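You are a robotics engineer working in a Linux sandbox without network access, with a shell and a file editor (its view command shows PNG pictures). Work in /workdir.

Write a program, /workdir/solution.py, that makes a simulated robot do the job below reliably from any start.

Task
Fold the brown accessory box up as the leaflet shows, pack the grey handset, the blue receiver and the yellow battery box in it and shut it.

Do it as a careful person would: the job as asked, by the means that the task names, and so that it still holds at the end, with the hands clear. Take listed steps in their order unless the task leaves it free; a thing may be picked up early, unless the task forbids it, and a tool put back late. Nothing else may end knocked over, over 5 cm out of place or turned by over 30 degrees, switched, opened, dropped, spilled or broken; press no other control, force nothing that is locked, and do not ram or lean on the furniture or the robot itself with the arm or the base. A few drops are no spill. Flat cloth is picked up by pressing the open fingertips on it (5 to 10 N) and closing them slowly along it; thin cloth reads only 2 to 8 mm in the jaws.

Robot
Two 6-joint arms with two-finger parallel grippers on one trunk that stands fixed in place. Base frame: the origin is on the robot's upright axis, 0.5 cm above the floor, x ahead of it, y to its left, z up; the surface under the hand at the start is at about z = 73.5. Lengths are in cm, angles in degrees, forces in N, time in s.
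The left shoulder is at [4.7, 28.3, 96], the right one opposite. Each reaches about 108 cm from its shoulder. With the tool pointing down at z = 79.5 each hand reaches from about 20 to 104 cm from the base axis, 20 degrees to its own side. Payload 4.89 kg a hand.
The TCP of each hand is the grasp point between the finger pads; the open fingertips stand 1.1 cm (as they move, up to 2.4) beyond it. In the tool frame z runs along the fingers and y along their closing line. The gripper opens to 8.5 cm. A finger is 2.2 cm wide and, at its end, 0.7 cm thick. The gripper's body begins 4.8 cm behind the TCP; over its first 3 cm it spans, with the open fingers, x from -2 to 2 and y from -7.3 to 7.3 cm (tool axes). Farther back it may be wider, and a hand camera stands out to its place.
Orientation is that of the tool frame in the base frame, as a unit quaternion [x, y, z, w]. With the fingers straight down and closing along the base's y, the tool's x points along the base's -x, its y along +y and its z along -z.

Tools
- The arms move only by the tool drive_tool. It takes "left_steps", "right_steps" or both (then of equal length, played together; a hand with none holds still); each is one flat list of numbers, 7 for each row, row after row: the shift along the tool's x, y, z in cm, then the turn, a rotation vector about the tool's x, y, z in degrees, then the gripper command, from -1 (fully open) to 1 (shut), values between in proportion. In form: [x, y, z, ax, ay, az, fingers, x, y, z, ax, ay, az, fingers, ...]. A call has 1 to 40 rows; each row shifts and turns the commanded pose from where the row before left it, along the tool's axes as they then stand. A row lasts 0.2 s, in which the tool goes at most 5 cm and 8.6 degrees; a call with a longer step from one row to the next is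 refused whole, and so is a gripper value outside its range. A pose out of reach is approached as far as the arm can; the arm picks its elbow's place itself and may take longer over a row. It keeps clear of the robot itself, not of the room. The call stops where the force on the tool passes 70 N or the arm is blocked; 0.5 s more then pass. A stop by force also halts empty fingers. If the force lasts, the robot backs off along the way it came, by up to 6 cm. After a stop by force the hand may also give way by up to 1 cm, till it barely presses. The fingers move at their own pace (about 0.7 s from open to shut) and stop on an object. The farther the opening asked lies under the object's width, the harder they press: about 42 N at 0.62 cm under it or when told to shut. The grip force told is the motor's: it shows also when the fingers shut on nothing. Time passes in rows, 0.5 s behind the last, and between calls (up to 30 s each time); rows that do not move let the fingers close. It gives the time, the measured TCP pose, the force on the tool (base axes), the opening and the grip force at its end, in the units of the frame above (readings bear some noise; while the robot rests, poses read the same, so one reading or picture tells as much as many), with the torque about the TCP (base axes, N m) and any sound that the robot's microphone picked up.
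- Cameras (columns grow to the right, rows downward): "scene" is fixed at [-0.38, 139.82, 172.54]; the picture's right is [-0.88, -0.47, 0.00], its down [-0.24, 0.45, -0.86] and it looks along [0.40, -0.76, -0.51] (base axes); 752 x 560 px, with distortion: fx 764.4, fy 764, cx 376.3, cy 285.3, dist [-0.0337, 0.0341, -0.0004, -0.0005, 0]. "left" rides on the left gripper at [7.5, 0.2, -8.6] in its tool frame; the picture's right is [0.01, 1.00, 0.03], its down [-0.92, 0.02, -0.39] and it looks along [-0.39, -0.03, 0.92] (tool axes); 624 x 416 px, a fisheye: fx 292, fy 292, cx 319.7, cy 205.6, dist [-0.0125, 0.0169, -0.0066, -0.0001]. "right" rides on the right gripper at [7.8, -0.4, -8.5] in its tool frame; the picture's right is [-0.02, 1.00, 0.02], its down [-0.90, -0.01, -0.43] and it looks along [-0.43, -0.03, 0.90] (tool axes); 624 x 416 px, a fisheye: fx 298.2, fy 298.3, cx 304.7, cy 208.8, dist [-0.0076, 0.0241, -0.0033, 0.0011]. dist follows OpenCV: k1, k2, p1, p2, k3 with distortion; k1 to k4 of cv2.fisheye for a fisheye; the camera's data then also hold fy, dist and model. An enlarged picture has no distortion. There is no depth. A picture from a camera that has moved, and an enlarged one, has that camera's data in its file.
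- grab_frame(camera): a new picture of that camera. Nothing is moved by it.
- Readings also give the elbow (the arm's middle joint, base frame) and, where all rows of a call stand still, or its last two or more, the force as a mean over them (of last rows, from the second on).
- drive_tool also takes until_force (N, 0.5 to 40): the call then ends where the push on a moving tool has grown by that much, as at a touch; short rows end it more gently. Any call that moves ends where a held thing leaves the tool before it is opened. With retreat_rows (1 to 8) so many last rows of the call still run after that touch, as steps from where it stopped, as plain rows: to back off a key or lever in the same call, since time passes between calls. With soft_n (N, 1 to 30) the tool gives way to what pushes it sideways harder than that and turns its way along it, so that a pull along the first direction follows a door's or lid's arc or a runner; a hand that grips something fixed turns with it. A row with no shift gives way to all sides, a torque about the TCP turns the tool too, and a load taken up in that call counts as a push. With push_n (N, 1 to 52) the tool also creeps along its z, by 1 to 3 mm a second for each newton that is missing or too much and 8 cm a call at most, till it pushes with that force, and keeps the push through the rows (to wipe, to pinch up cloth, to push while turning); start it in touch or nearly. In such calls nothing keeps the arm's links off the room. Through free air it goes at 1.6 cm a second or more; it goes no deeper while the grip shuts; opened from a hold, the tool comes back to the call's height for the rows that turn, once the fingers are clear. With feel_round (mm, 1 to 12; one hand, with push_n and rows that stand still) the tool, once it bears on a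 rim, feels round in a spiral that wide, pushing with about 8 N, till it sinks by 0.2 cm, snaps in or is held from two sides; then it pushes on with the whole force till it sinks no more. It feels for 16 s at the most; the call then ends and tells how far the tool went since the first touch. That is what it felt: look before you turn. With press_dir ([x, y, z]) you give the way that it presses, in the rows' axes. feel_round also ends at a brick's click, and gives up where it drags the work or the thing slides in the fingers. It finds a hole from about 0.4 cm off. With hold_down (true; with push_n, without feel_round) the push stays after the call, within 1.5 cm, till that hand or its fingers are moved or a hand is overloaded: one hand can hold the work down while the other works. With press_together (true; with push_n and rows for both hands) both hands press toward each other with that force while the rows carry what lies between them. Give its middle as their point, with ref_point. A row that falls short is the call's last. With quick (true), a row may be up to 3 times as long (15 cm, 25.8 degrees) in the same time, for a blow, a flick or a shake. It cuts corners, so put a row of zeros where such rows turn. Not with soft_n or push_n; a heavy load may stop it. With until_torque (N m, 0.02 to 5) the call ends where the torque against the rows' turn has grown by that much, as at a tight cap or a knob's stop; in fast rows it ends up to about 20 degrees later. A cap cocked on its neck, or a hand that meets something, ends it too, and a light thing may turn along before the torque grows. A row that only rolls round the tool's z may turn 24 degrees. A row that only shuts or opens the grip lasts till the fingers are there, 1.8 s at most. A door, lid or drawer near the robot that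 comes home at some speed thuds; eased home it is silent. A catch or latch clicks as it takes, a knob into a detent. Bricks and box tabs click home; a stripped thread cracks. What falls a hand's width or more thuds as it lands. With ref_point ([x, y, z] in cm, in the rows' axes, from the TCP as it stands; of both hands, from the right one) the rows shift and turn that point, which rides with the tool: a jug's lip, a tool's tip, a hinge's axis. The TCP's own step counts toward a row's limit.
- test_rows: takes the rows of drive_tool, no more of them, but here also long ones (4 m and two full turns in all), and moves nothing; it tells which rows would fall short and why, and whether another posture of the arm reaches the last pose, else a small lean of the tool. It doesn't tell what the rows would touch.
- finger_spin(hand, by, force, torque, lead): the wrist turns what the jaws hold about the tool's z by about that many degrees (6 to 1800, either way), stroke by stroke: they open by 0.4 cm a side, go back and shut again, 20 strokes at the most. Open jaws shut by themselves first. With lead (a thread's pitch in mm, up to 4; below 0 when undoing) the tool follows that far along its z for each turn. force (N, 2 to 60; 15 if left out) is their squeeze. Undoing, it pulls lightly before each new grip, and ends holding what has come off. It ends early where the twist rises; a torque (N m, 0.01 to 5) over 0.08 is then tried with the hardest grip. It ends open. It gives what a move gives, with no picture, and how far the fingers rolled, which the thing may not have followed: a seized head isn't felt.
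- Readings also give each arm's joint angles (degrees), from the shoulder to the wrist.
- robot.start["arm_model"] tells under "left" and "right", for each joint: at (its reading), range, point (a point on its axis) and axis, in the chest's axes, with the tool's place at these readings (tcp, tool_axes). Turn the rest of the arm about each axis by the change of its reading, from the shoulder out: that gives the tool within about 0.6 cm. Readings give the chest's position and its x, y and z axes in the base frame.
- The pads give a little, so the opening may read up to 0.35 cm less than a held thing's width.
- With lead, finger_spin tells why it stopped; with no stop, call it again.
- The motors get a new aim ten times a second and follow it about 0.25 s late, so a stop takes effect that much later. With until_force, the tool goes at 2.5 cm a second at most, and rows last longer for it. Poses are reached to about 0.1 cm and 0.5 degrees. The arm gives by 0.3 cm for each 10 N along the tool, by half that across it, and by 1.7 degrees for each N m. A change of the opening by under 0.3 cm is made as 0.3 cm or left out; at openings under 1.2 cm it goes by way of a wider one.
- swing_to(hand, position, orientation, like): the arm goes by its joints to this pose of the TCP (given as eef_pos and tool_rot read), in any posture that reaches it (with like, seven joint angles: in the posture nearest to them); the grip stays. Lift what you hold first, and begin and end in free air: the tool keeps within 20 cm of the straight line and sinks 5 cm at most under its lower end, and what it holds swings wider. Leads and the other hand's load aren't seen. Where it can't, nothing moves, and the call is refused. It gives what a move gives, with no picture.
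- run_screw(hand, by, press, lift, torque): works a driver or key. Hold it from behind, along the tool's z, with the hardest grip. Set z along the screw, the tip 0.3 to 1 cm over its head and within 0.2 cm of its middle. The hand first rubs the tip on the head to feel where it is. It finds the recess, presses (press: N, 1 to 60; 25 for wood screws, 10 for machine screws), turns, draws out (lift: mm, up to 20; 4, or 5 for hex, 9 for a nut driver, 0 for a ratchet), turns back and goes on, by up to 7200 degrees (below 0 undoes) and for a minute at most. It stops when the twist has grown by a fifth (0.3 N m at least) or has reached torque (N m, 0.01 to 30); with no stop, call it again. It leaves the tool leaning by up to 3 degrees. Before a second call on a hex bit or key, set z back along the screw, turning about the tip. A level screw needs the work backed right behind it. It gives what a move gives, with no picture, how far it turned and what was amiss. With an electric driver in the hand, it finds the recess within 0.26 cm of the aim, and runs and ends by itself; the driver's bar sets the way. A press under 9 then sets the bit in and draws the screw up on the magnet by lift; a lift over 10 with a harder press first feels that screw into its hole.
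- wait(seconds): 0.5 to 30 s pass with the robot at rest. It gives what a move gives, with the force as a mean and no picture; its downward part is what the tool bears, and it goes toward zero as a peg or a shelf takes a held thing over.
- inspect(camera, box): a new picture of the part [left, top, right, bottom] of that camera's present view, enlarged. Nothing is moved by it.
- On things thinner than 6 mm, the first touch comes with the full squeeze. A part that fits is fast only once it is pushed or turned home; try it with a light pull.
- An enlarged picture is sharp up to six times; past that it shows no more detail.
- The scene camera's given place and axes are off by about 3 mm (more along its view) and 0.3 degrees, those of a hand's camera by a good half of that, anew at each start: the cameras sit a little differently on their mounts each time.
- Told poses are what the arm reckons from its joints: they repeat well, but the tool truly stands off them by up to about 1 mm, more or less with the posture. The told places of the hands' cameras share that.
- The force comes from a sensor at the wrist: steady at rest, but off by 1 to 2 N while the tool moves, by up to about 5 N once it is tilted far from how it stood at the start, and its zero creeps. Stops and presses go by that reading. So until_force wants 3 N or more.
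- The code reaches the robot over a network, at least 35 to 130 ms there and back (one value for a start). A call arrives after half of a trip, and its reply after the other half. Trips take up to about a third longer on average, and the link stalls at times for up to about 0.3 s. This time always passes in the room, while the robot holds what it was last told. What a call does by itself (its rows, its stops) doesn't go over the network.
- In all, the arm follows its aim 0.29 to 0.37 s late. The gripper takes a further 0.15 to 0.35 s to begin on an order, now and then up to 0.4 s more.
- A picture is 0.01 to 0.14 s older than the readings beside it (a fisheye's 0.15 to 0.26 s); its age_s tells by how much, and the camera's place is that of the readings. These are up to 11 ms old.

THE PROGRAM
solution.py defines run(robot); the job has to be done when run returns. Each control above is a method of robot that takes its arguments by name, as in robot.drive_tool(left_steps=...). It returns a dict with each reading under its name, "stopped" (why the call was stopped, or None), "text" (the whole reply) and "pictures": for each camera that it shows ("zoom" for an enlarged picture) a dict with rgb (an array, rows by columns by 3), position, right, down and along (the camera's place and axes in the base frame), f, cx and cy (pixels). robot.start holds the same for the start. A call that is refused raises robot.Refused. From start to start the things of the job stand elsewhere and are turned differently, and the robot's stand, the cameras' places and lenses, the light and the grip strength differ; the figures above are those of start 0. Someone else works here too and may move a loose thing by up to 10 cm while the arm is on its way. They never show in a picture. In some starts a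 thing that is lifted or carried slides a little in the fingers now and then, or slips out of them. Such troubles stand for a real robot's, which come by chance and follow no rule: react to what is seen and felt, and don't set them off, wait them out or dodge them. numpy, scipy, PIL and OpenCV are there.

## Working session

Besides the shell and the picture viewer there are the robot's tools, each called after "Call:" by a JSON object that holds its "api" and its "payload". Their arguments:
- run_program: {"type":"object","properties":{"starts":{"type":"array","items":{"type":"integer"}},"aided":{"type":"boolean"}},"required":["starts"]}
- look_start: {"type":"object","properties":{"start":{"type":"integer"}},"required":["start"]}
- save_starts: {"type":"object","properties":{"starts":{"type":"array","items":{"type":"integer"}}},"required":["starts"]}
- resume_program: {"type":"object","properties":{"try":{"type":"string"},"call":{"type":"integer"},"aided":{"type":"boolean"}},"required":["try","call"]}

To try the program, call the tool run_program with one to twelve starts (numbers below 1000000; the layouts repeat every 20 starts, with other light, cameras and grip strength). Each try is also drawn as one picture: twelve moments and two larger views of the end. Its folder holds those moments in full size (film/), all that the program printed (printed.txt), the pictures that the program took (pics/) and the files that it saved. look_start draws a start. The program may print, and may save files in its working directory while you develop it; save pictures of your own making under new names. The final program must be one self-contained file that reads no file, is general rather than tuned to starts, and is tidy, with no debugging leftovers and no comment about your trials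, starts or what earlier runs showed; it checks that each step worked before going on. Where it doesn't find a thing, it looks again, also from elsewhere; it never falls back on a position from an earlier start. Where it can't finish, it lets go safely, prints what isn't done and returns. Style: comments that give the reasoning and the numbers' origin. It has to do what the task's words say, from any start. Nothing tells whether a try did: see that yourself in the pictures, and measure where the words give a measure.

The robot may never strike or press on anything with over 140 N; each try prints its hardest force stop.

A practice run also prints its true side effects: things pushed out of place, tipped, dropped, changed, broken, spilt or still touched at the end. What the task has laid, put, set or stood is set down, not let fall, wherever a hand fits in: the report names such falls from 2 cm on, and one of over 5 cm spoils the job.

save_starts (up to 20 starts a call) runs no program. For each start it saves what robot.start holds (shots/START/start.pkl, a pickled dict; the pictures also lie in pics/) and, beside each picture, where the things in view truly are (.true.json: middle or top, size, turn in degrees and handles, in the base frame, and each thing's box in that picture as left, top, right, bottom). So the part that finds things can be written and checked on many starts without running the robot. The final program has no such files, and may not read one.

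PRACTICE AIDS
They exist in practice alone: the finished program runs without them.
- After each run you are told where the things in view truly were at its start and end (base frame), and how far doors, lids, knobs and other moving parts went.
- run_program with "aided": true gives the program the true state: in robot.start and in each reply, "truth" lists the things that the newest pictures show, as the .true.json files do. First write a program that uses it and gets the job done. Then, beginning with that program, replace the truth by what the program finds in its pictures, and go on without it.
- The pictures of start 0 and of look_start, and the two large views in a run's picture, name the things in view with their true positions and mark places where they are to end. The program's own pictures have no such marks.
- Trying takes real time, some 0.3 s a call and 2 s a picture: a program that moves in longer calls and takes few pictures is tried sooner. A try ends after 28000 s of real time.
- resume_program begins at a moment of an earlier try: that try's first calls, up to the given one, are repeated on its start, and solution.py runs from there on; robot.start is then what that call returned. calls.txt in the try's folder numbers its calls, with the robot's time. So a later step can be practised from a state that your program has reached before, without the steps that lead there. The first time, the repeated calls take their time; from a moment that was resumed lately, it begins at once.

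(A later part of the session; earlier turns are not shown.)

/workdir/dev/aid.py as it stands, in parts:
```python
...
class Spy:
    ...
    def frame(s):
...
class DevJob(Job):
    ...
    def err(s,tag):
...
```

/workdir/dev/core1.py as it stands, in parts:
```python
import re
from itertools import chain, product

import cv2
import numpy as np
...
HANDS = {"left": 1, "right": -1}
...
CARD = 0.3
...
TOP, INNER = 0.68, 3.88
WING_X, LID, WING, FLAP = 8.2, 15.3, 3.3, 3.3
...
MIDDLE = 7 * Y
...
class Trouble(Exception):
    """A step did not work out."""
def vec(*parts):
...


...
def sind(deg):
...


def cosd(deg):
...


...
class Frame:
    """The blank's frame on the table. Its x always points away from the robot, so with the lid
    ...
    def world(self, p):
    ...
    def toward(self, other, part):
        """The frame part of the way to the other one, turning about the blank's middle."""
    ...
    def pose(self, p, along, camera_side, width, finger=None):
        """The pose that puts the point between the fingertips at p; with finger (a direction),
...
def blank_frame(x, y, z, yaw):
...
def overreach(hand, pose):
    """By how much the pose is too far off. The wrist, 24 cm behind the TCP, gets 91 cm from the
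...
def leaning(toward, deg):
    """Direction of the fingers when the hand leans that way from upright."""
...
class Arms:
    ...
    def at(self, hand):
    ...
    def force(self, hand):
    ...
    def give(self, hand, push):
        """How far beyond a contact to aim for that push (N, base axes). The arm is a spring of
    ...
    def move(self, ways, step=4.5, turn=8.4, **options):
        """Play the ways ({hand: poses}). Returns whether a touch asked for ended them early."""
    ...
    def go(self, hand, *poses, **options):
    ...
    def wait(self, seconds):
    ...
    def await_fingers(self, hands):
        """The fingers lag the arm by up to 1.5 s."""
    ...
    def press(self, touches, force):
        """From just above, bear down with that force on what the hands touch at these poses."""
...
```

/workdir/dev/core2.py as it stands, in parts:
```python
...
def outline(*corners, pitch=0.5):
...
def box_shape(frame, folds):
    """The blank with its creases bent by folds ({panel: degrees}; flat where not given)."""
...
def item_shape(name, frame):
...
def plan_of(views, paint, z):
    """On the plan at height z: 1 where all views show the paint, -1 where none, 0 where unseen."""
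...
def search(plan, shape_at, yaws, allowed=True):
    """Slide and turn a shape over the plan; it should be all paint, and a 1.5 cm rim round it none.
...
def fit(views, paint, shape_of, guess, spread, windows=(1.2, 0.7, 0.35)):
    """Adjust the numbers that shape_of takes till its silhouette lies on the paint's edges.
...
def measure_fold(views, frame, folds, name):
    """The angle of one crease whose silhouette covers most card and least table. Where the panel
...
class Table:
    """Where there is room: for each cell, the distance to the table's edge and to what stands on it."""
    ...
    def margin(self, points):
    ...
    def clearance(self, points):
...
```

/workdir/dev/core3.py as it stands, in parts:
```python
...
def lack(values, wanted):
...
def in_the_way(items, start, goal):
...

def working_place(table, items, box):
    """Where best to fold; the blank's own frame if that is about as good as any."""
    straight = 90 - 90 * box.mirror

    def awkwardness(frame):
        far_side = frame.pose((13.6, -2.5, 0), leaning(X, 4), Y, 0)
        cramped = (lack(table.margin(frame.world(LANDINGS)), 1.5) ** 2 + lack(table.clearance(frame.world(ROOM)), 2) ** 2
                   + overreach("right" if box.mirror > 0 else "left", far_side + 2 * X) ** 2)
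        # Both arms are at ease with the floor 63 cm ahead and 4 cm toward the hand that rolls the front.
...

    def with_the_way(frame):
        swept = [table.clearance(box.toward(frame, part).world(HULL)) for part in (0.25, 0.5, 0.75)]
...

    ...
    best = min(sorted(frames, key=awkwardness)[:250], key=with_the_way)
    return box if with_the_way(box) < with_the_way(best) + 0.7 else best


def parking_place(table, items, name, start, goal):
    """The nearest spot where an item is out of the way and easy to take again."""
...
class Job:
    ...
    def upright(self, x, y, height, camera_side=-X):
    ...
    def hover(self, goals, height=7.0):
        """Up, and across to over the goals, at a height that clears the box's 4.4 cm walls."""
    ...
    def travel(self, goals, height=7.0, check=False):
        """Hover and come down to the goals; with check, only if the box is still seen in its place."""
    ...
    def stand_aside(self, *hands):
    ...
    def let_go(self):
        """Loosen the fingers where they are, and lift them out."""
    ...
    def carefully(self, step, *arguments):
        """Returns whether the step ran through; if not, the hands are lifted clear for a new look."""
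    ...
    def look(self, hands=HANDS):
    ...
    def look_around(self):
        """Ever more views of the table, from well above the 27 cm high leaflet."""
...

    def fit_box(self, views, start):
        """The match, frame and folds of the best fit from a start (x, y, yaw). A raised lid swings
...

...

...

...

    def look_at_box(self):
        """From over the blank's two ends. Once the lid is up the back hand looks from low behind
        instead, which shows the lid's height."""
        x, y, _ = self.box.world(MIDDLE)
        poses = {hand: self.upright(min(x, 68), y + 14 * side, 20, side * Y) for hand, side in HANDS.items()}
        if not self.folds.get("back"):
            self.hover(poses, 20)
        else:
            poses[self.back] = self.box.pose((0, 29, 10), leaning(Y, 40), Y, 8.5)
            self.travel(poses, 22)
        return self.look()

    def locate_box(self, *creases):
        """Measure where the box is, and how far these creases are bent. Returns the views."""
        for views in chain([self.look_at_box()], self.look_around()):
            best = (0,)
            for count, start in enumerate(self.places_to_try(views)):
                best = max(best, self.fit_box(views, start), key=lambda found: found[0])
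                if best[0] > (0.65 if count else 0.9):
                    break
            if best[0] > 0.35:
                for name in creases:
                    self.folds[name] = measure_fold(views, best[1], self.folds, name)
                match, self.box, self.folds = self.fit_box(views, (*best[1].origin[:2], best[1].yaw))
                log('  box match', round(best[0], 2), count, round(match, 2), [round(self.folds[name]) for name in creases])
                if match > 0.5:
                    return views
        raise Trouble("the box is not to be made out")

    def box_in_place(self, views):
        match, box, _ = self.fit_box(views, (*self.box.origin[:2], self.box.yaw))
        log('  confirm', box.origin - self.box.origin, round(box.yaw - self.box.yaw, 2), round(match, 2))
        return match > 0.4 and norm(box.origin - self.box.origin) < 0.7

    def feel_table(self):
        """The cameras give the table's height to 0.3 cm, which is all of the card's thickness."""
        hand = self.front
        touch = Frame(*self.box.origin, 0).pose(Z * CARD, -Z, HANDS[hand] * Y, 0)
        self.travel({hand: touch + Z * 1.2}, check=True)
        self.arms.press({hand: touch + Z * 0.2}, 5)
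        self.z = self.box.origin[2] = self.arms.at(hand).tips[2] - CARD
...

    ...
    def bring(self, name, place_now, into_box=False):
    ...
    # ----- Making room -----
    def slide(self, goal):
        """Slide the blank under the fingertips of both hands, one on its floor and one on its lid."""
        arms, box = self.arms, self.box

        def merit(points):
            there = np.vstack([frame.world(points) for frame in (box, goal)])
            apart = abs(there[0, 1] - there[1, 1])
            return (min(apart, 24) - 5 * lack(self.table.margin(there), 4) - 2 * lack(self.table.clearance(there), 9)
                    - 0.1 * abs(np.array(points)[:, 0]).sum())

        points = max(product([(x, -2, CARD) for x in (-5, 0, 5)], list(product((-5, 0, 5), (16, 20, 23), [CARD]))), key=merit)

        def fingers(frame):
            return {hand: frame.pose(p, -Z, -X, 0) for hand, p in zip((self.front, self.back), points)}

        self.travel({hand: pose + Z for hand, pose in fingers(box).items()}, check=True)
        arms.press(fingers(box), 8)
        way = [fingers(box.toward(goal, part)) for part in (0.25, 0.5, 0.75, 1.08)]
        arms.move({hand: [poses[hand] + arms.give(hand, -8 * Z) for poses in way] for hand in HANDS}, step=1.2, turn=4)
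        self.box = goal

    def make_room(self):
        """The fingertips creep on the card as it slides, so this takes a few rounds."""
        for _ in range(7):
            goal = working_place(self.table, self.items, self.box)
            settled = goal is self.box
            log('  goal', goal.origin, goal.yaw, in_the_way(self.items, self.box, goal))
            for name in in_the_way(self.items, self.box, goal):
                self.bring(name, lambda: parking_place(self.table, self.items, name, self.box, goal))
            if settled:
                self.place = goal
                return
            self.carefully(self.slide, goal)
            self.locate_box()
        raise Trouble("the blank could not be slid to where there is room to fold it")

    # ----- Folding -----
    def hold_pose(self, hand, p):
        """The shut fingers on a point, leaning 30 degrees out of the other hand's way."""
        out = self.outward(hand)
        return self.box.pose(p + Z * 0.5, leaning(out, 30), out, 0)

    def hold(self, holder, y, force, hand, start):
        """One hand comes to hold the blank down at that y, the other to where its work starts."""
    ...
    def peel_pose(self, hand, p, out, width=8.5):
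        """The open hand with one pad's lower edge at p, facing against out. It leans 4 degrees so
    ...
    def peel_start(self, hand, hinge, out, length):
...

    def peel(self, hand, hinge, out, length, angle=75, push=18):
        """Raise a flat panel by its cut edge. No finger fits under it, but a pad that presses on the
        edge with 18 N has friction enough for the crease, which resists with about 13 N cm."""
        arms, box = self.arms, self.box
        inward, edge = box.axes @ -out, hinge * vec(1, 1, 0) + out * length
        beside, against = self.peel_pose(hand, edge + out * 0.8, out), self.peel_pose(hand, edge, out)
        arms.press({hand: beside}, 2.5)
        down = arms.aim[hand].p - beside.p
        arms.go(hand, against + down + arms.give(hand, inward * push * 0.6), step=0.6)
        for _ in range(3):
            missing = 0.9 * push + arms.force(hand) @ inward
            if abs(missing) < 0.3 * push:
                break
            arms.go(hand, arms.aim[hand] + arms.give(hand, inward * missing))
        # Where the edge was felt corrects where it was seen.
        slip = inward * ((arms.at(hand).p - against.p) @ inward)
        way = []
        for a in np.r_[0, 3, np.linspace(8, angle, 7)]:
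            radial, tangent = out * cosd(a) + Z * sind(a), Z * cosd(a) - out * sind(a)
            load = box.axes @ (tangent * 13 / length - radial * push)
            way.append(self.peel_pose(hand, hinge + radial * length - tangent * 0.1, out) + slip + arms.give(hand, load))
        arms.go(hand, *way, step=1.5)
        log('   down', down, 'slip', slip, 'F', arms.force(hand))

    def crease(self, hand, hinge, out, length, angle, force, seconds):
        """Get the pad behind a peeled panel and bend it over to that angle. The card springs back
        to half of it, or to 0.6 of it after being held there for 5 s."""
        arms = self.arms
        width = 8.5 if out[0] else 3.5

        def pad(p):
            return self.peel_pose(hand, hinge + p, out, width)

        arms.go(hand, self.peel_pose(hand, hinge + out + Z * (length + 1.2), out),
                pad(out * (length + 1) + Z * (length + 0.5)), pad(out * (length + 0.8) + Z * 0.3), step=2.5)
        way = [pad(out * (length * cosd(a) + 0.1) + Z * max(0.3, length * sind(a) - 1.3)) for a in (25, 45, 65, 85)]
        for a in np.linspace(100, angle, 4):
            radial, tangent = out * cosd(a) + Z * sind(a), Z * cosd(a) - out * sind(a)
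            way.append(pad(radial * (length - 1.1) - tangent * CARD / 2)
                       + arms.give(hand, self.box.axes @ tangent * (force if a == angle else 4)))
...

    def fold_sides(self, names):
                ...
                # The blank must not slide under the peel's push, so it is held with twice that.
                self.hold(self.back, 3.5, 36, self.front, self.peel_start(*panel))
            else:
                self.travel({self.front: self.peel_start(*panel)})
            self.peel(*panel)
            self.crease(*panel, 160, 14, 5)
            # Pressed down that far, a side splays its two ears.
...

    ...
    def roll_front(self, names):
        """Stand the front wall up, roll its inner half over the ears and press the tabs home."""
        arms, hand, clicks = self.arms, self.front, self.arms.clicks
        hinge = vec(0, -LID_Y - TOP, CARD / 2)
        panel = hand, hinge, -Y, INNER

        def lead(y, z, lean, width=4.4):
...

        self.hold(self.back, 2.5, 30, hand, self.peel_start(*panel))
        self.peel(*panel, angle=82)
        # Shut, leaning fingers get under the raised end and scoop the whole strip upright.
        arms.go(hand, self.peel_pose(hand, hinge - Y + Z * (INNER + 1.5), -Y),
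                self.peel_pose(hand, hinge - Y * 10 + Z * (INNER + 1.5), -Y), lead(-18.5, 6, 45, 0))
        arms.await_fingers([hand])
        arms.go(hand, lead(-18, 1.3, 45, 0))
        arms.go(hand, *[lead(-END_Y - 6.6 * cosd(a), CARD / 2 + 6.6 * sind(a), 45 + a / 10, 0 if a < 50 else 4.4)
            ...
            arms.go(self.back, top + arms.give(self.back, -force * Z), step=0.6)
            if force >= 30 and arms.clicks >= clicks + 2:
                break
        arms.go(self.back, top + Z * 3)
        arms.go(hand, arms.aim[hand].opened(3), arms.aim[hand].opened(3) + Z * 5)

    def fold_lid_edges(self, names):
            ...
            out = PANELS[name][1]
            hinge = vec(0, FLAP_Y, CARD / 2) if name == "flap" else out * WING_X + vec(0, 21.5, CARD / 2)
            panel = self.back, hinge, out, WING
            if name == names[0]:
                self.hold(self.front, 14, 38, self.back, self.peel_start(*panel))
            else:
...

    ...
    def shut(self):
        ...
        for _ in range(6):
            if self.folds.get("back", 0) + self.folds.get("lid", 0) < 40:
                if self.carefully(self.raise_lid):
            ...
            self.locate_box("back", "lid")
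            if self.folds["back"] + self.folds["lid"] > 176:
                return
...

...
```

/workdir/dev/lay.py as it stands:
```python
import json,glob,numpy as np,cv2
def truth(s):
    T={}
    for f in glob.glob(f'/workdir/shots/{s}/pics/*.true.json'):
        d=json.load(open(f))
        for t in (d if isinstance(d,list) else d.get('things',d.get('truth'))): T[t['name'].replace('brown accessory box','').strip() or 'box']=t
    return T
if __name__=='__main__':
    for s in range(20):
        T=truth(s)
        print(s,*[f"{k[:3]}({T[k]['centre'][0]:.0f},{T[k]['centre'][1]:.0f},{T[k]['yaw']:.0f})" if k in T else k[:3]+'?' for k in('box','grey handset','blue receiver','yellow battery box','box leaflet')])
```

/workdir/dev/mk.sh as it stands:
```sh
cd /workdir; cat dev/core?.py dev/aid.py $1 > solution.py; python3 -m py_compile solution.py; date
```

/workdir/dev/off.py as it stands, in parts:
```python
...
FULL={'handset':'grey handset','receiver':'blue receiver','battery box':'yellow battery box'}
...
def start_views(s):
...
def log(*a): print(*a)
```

```bash
cd /workdir && cp dev/core3.py dev/core3_v3.txt && python3 - <<'E'
import re
p='/workdir/dev/core3.py'; s=open(p).read()
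def rep(a,b,cnt=1):
    global s
    assert s.count(a)==cnt,(a,s.count(a)); s=s.replace(a,b)
def body(start,end,new):
    global s
    i=s.index(start); j=s.index(end,i+1); s=s[:i]+new+s[j:]

rep('''def working_place(table, items, box):
    """Where best to fold; the blank's own frame if that is about as good as any."""''','''def working_place(table, items, box, slack):
    """Where best to fold; the blank's own frame if that is within slack of the best."""''')
rep("with_the_way(best) + 0.7 else","with_the_way(best) + slack else")

body("    def slide(self, goal):","    # ----- Folding -----",'''    def slide(self, goal):
        """Slide the blank between the shut fingers of both hands, which stand on the table in two
        opposite notches of its outline. On its face they would have no more hold than the table has."""
        arms, box = self.arms, self.box
        frames = [box.toward(goal, part) for part in np.linspace(0, 1, 7)]

        def fingers(frame, side, gap):
            return {self.front: frame.pose((side * (9.45 + gap), -13.8 - gap, 0), -Z, -X, 0),
                    self.back: frame.pose((-side * (11.2 + 2 * gap), 13.4 + gap, 0), -Z, -X, 0)}

        def merit(side):
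            way = [fingers(frame, side, 0.7) for frame in frames]
            points = np.array([[pose.p for pose in poses.values()] for poses in way])
            apart = abs(points[:, 0, 1] - points[:, 1, 1]).min()
            return (min(apart, 22) - 5 * lack(self.table.margin(points), 2) - 2 * lack(self.table.clearance(points), 9)
                    - 5 * max(overreach(*held) for poses in way for held in poses.items()))

        side = max((-1, 1), key=merit)
        self.travel({hand: pose + Z for hand, pose in fingers(box, side, 0.7).items()}, check=True)
        arms.press(fingers(box, side, 0.7), 2.5)
        down = {hand: arms.aim[hand].p - pose.p for hand, pose in fingers(box, side, 0.7).items()}
        way = [fingers(frame, side, 0.15) for frame in frames] + [fingers(goal, side, 0.7)]
        arms.move({hand: [poses[hand] + down[hand] for poses in way] for hand in HANDS}, step=1.2, turn=4)
        self.box = goal

    def make_room(self):
        """Set aside the items that lie where the blank has to go, then slide it there."""
        for attempt in range(4):
            goal = working_place(self.table, self.items, self.box, 0.7 + attempt)
            settled = goal is self.box
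            log('  goal', goal.origin, goal.yaw, in_the_way(self.items, self.box, goal))
            for name in in_the_way(self.items, self.box, goal):
                self.bring(name, lambda: parking_place(self.table, self.items, name, self.box, goal))
            if settled:
                self.place = goal
                return
            self.carefully(self.slide, goal)
            self.locate_box()
        raise Trouble("the blank could not be slid to where there is room to fold it")

''')

body("    def look_at_box(self):","    def feel_table(self):",'''    def look_at_box(self):
        """From over the blank's two ends. Once the lid is up the back hand looks from behind instead,
        which shows the lid's height: from under it while it stands open, from above when it is down."""
        x, y, _ = self.box.world(MIDDLE)
        poses = {hand: self.upright(min(x, 68), y + 14 * side, 20, side * Y) for hand, side in HANDS.items()}
        if self.lid_angle() < 40:
            self.hover(poses, 20)
        else:
            poses[self.back] = self.box.pose((0, 29, 10) if self.lid_angle() < 120 else (0, 20, 22), leaning(Y, 40), Y, 8.5)
            self.travel(poses, 22)
        return self.look()

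    def lid_angle(self):
        return self.folds.get("back", 0) + self.folds.get("lid", 0)

    def locate_box(self, *creases):
        """Measure where the box is, and how far these creases are bent."""
        for views in chain([self.look_at_box()], self.look_around()):
            best = (0,)
            for count, start in enumerate(self.places_to_try(views)):
                best = max(best, self.fit_box(views, start, self.folds), key=itemgetter(0))
                if best[0] > (0.65 if count else 0.9):
                    break
            if best[0] > 0.35:
                _, box, folds = best
                for name in creases:
                    folds = {**folds, name: measure_fold(views, box, folds, name)}
                measured = self.fit_box(views, box, folds)
                log('  box match', round(best[0], 2), count, round(measured[0], 2), [round(best[2][name]) for name in creases], [round(measured[2][name]) for name in creases])
                match, box, folds = measured if measured[0] > best[0] - 0.02 else best
                if match > 0.5:
                    self.box, self.folds = box, folds
                    return
        raise Trouble("the box is not to be made out")

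    def box_in_place(self, views):
        """One camera alone can be off by 0.9 cm, two together by half of that."""
        match, box, _ = self.fit_box(views, self.box, self.folds)
        log('  confirm', box.origin - self.box.origin, round(box.yaw - self.box.yaw, 2), round(match, 2))
        return match > 0.4 and norm(box.origin - self.box.origin) < 1.5 / len(views)

''')
body("    def fit_box(self, views, start):","    def look_at_box(self):",'''    def fit_box(self, views, start, folds):
        """The match, frame and folds of the best fit from a start. A raised lid swings far for a
        few degrees, so its creases are fitted too."""
        free = ("back", "lid", "flap") if folds.get("back") else ()

        def state(p):
            return Frame(p[0], p[1], self.z, p[2], start.mirror), {**folds, **dict(zip(free, p[3:]))}

        found, match = fit(views, "card", lambda p: box_shape(*state(p)),
                           [*start.origin[:2], start.yaw] + [folds[name] for name in free], [1, 1, 3] + [8] * len(free))
        return match, *state(found)

    def places_to_try(self, views):
        """Where the box was, where the plan shows it best, then all round within 10 cm."""
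        box = self.box
        yield box
        x, y, yaw, _ = search(plan_of(views, "card", self.z), lambda turned: box_shape(Frame(0, 0, 0, turned.yaw, box.mirror), self.folds),
                              box.yaw + np.arange(-45, 46, 3))
        yield Frame(x, y, self.z, yaw, box.mirror)
        for shift in sorted(product(range(-10, 11, 2), range(-10, 11, 2), [0]), key=norm)[1:90]:
            yield Frame(*(box.origin + shift), box.yaw, box.mirror)

''')

body("    def peel(self, hand, hinge","    def crease(self",'''    def peel(self, hand, hinge, out, length, angle=75, push=18):
        """Raise a flat panel by its cut edge. No finger fits under it, but a pad that presses on the
        edge with 18 N has friction enough for the crease, which resists with about 13 N cm.
        Returns whether the edge was still felt at the top."""
        arms, box = self.arms, self.box
        inward, edge = box.axes @ -out, hinge * vec(1, 1, 0) + out * length
        beside, against = self.peel_pose(hand, edge + out * 0.8, out), self.peel_pose(hand, edge, out)
        arms.press({hand: beside}, 2.5)
        down = arms.aim[hand].p - beside.p
        arms.go(hand, against + down + arms.give(hand, inward * push * 0.8), step=0.6)
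        # The blank creeps till the holding arm has taken up the push.
        for _ in range(4):
            missing = push + arms.force(hand) @ inward
            if -6 < missing < 1.5:
                break
            arms.go(hand, arms.aim[hand] + arms.give(hand, inward * min(missing + 2, 8)))
        if -arms.force(hand) @ inward < push / 2:
            return False
        # Where the edge was felt corrects where it was seen.
        slip = inward * ((arms.at(hand).p - against.p) @ inward)
        way = []
        for a in np.r_[0, 3, np.linspace(8, angle, 7)]:
            radial, tangent = out * cosd(a) + Z * sind(a), Z * cosd(a) - out * sind(a)
            load = box.axes @ (tangent * 13 / length - radial * push)
            way.append(self.peel_pose(hand, hinge + radial * length - tangent * 0.1, out) + slip + arms.give(hand, load))
        arms.go(hand, *way, step=1.5)
        log('   down', down, 'slip', slip, 'F', arms.force(hand))
        return norm(arms.force(hand)) > 4

    def raise_panel(self, *panel, angle=75):
        for attempt in range(3):
            if attempt:
                log('  AGAIN peel')
                self.travel({panel[0]: self.peel_start(*panel)}, 5)
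            if self.peel(*panel, angle):
                return True
        return False

''')
rep("            self.peel(*panel)\n","            self.raise_panel(*panel)\n",2)
rep("def peel(self, hand, hinge, out, length, angle=75, push=18)","def peel(self, hand, hinge, out, length, angle, push=18)")
rep('''        self.hold(self.back, 2.5, 30, hand, self.peel_start(*panel))
        self.peel(*panel, angle=82)
        # Shut, leaning fingers get under the raised end and scoop the whole strip upright.
        arms.go(hand, self.peel_pose(hand, hinge - Y + Z * (INNER + 1.5), -Y),
                self.peel_pose(hand, hinge - Y * 10 + Z * (INNER + 1.5), -Y), lead(-18.5, 6, 45, 0))
        arms.await_fingers([hand])
''','''        if self.folds.get("front", 0) > 25:
            self.hold(self.back, 2.5, 30, hand, lead(-18.5, 6, 45, 0))
        else:
            self.hold(self.back, 2.5, 34, hand, self.peel_start(*panel))
            if not self.raise_panel(*panel, angle=82) and self.folds.get("inner", 0) < 25:
                raise Trouble("the front wall's edge would not come up")
            arms.go(hand, self.peel_pose(hand, hinge - Y + Z * (INNER + 1.5), -Y),
                    self.peel_pose(hand, hinge - Y * 10 + Z * (INNER + 1.5), -Y), lead(-18.5, 6, 45, 0))
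            arms.await_fingers([hand])
        # Shut, leaning fingers get under the raised end and scoop the whole strip upright.
''')
rep('''            if force >= 30 and arms.clicks >= clicks + 2:
                break
''','')
rep("        arms, hand, clicks = self.arms, self.front, self.arms.clicks\n","        arms, hand = self.arms, self.front\n")
rep("out * WING_X + vec(0, 21.5, CARD / 2)","out * WING_X + vec(0, 21, CARD / 2)")
rep("self.hold(self.front, 14, 38, self.back,",'self.hold(self.front, 14 if name == "flap" else 17, 42, self.back,')
rep("self.hold(self.back, 3.5, 36,","self.hold(self.back, 3.5, 40,")
rep('''            if self.folds.get("back", 0) + self.folds.get("lid", 0) < 40:''','''            if self.lid_angle() < 40:''')
rep('''self.folds["back"] + self.folds["lid"] > 176''','''self.lid_angle() > 176''')
open(p,'w').write(s)
p='/workdir/dev/core1.py'; s=open(p).read()
rep("from itertools import chain, product\n","from itertools import chain, product\nfrom operator import itemgetter\n")
open(p,'w').write(s)
E
cat > dev/ed.py <<'E'
class Ed:
    def __init__(s,p): s.p='/workdir/dev/'+p; s.s=open(s.p).read()
    def rep(s,a,b,cnt=1):
        assert s.s.count(a)==cnt,(a,s.s.count(a)); s.s=s.s.replace(a,b)
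    def body(s,start,end,new):
        i=s.s.index(start); j=s.s.index(end,i+1) if end else len(s.s); s.s=s.s[:i]+new+s.s[j:]
    def save(s): open(s.p,'w').write(s.s)
E
python3 dev/lay.py
cat > dev/t8.py <<'E'
from off import *
for s in range(20):
    V=start_views(s)+start_views(s+20); T=truth(s); b=T['box']; z=b['foot_top_z'][0]
    for v in V[2:]: v.eye=v.eye+Z*(z-truth(s+20)['box']['foot_top_z'][0])
    box=blank_frame(*b['centre'][:2],z,b['yaw']); items={k:Frame(*T[n]['centre'][:2],z,T[n]['yaw']) for k,n in FULL.items()}
    tb=Table(V,z,box_shape(box,{})+[item_shape(k,f)[0] for k,f in items.items()])
    g=working_place(tb,items,box,.7); H=['right','left'][::box.mirror]
    frames = [box.toward(g, part) for part in np.linspace(0, 1, 7)]
    def fingers(frame, side, gap): return {H[0]: frame.pose((side * (9.45 + gap), -13.8 - gap, 0), -Z, -X, 0), H[1]: frame.pose((-side * (11.2 + 2 * gap), 13.4 + gap, 0), -Z, -X, 0)}
    o=[]
    for side in(-1,1):
        way = [fingers(frame, side, 0.7) for frame in frames]; points = np.array([[pose.p for pose in poses.values()] for poses in way])
        o.append(vec(abs(points[:, 0, 1] - points[:, 1, 1]).min(),tb.margin(points).min(),tb.clearance(points).min(),max(overreach(*held) for poses in way for held in poses.items())).round(1))
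    print(s,box.origin[:2],box.yaw,'->',g.origin[:2],g.yaw,*o)
E
python3 dev/t8.py
```

```text
0 box(73,-0,-6) gre(77,-34,153) blu(63,-36,-40) yel(67,46,-159) box?
1 box(66,-0,-138) gre(83,-35,-15) blu(59,-36,-57) yel(93,17,-13) box?
2 box(68,-2,-1) gre(86,-33,24) blu(60,-25,-13) yel(64,38,167) box?
3 box(64,6,32) gre(82,-6,-64) blu(70,-26,116) yel(71,49,-80) box?
4 box(74,9,-1) gre(68,-26,-11) blu(63,-40,-161) yel(84,49,133) box?
5 box(68,-7,12) gre(54,-30,-61) blu(71,-34,-89) yel(66,28,49) box?
6 box(72,4,42) gre(97,-19,47) blu(82,-24,-151) yel(89,51,-45) box?
7 box(63,-21,14) gre(58,-43,-86) blu(87,-26,-148) yel(64,13,109) box?
8 box(62,-9,-31) gre(66,-33,74) blu(54,-46,23) yel(60,18,133) box?
9 box(70,-13,123) gre(76,-41,17) blu(59,-40,90) yel(67,8,-5) box?
10 box(58,7,-1) gre(81,-6,-132) blu(68,-32,96) yel(55,45,-158) box(84,26,-80)
11 box(75,-4,38) gre(88,-31,170) blu(74,-36,-60) yel(67,45,-16) box?
12 box(64,-12,42) gre(63,-44,-102) blu(89,-26,-77) yel(72,18,-45) box?
13 box(71,-20,25) gre(55,-53,79) blu(58,-35,81) yel(83,28,37) box?
14 box(69,-2,134) gre(59,-37,-159) blu(80,-29,-85) yel(62,20,108) box?
15 box(64,-8,4) gre(55,-40,17) blu(70,-46,2) yel(64,40,138) box?
16 box(72,-1,5) gre(64,-39,21) blu(94,-17,12) yel(74,48,-19) box?
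17 box(65,-21,-3) gre(63,-51,171) blu(54,-47,151) yel(48,-7,-131) box?
18 box(67,-7,158) gre(86,-49,169) blu(60,-44,10) yel(72,22,-23) box?
19 box(75,-7,-12) gre(78,-37,-93) blu(70,-52,-82) yel(91,37,-33) box?
0 [72.9 -0.5] -6.0 -> [63. -4.] 0 [26.1  8.   3.8  0. ] [28.6  3.1  6.6  0. ]
1 [65.7 -0.3] -138.0 -> [67.2  6. ] 180 [ 6.  -2.6 10.8  0. ] [28.6  3.7 25.   0. ]
2 [67.9 -1.8] -1.0 -> [67.9 -1.8] -1.0 [28.2  5.7 16.6  0. ] [29.   6.5 12.9  0. ]
3 [64.4  6.5] 32.0 -> [65.8  2. ] 0 [28.6  4.8 17.6  0. ] [12.2 -2.  11.5  0. ]
4 [74.5  9.1] -1.0 -> [68.6 -4. ] 0 [28.2  5.5  9.   0. ] [28.6  4.1  6.1  0. ]
5 [68.5 -6.6] 12.0 -> [63.  2.] 0 [28.6  7.1  6.8  0. ] [23.2  6.7  5.6  0. ]
6 [71.5  4.2] 42.0 -> [70.7 -4. ] -2 [27.8  3.6 11.7  0. ] [ 6.  -1.2 10.9  3.9]
7 [ 62.6 -20.8] 14.0 -> [60.2 -4. ] 0 [28.6  6.   9.2  0. ] [22.2  3.   8.6  0. ]
8 [61.8 -9.2] -31.0 -> [63. -2.] 0 [12.8  2.7  8.6  0. ] [28.6  5.4 12.9  0. ]
9 [ 70.5 -13. ] 123.0 -> [63.  4.] 180 [28.6  4.6 13.3  0. ] [ 2.5  4.1  0.8 10.2]
10 [58.3  6.8] -1.0 -> [63. -4.] 8 [28.2  0.2  3.5  0. ] [25.2  0.5 16.1  0. ]
11 [74.9 -4.1] 38.0 -> [68.6 -4. ] 0 [28.6  5.6 16.3  0. ] [8.5 2.9 0.7 2.9]
12 [ 63.9 -12.1] 42.0 -> [64.4 -4. ] 0 [28.6  5.1 13.   0. ] [ 6.  -3.3  8.4  0. ]
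13 [ 70.6 -20.1] 25.0 -> [ 68.6 -10. ] -2 [27.8  7.6 16.6  0. ] [16.3  1.6  6.6  0. ]
14 [68.6 -1.7] 134.0 -> [63.  8.] 180 [28.6  7.6 11.2  0. ] [3.5 5.  0.9 0.9]
15 [64.4 -8.4] 4.0 -> [63. -4.] 0 [28.6  7.1 16.9  0. ] [26.9  2.9 14.   0. ]
16 [71.5 -0.8] 5.0 -> [63. -4.] 0 [28.6  8.1  9.7  0. ] [26.5  3.5  5.6  0. ]
17 [ 64.6 -20.8] -3.0 -> [63. -4.] 0 [27.4 11.5  4.1  0. ] [28.6  6.1  5.6  0. ]
18 [66.8 -7.2] 158.0 -> [64.4 -2. ] 180 [28.6  4.9  5.3  0. ] [18.   2.2 14.9  0. ]
19 [74.8 -6.9] -12.0 -> [70.7 -6. ] 0 [23.2  4.7  2.5  3.1] [28.6  4.  14.2  0. ]
```

```bash
cd /workdir && python3 - <<'E'
import sys; sys.path.insert(0,'dev')
from ed import Ed
e=Ed('core3.py')
e.s+='''
    def work(self):
        steps = self.steps()
        try:
            while steps:
                _, step, *arguments = steps[0]
                step(*arguments)
                log('-- done', steps[0][0])
                del steps[0]
            print("The box is folded, packed and shut.")
        except (Trouble, self.robot.Refused) as trouble:
            print(f"Stopped: {trouble}. Not done: " + ", ".join(step[0] for step in steps) + ".")
            log('TROUBLE', trouble)
        try:
            self.let_go()
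            self.stand_aside(*HANDS)
        except (Trouble, self.robot.Refused) as trouble:
            print("The hands could not be taken aside:", trouble)
'''
e.save()
E
cat > dev/m4.py <<'E'
def run(robot):
    job=DevJob(robot)
    try: job.work(); job.arms.wait(10); job.err('END')
    except Exception as e: log('TROUBLE Error',job.spy.n,traceback.format_exc())
E
sh dev/mk.sh dev/m4.py; nproc
```

```text
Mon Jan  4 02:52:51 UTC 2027
2
```

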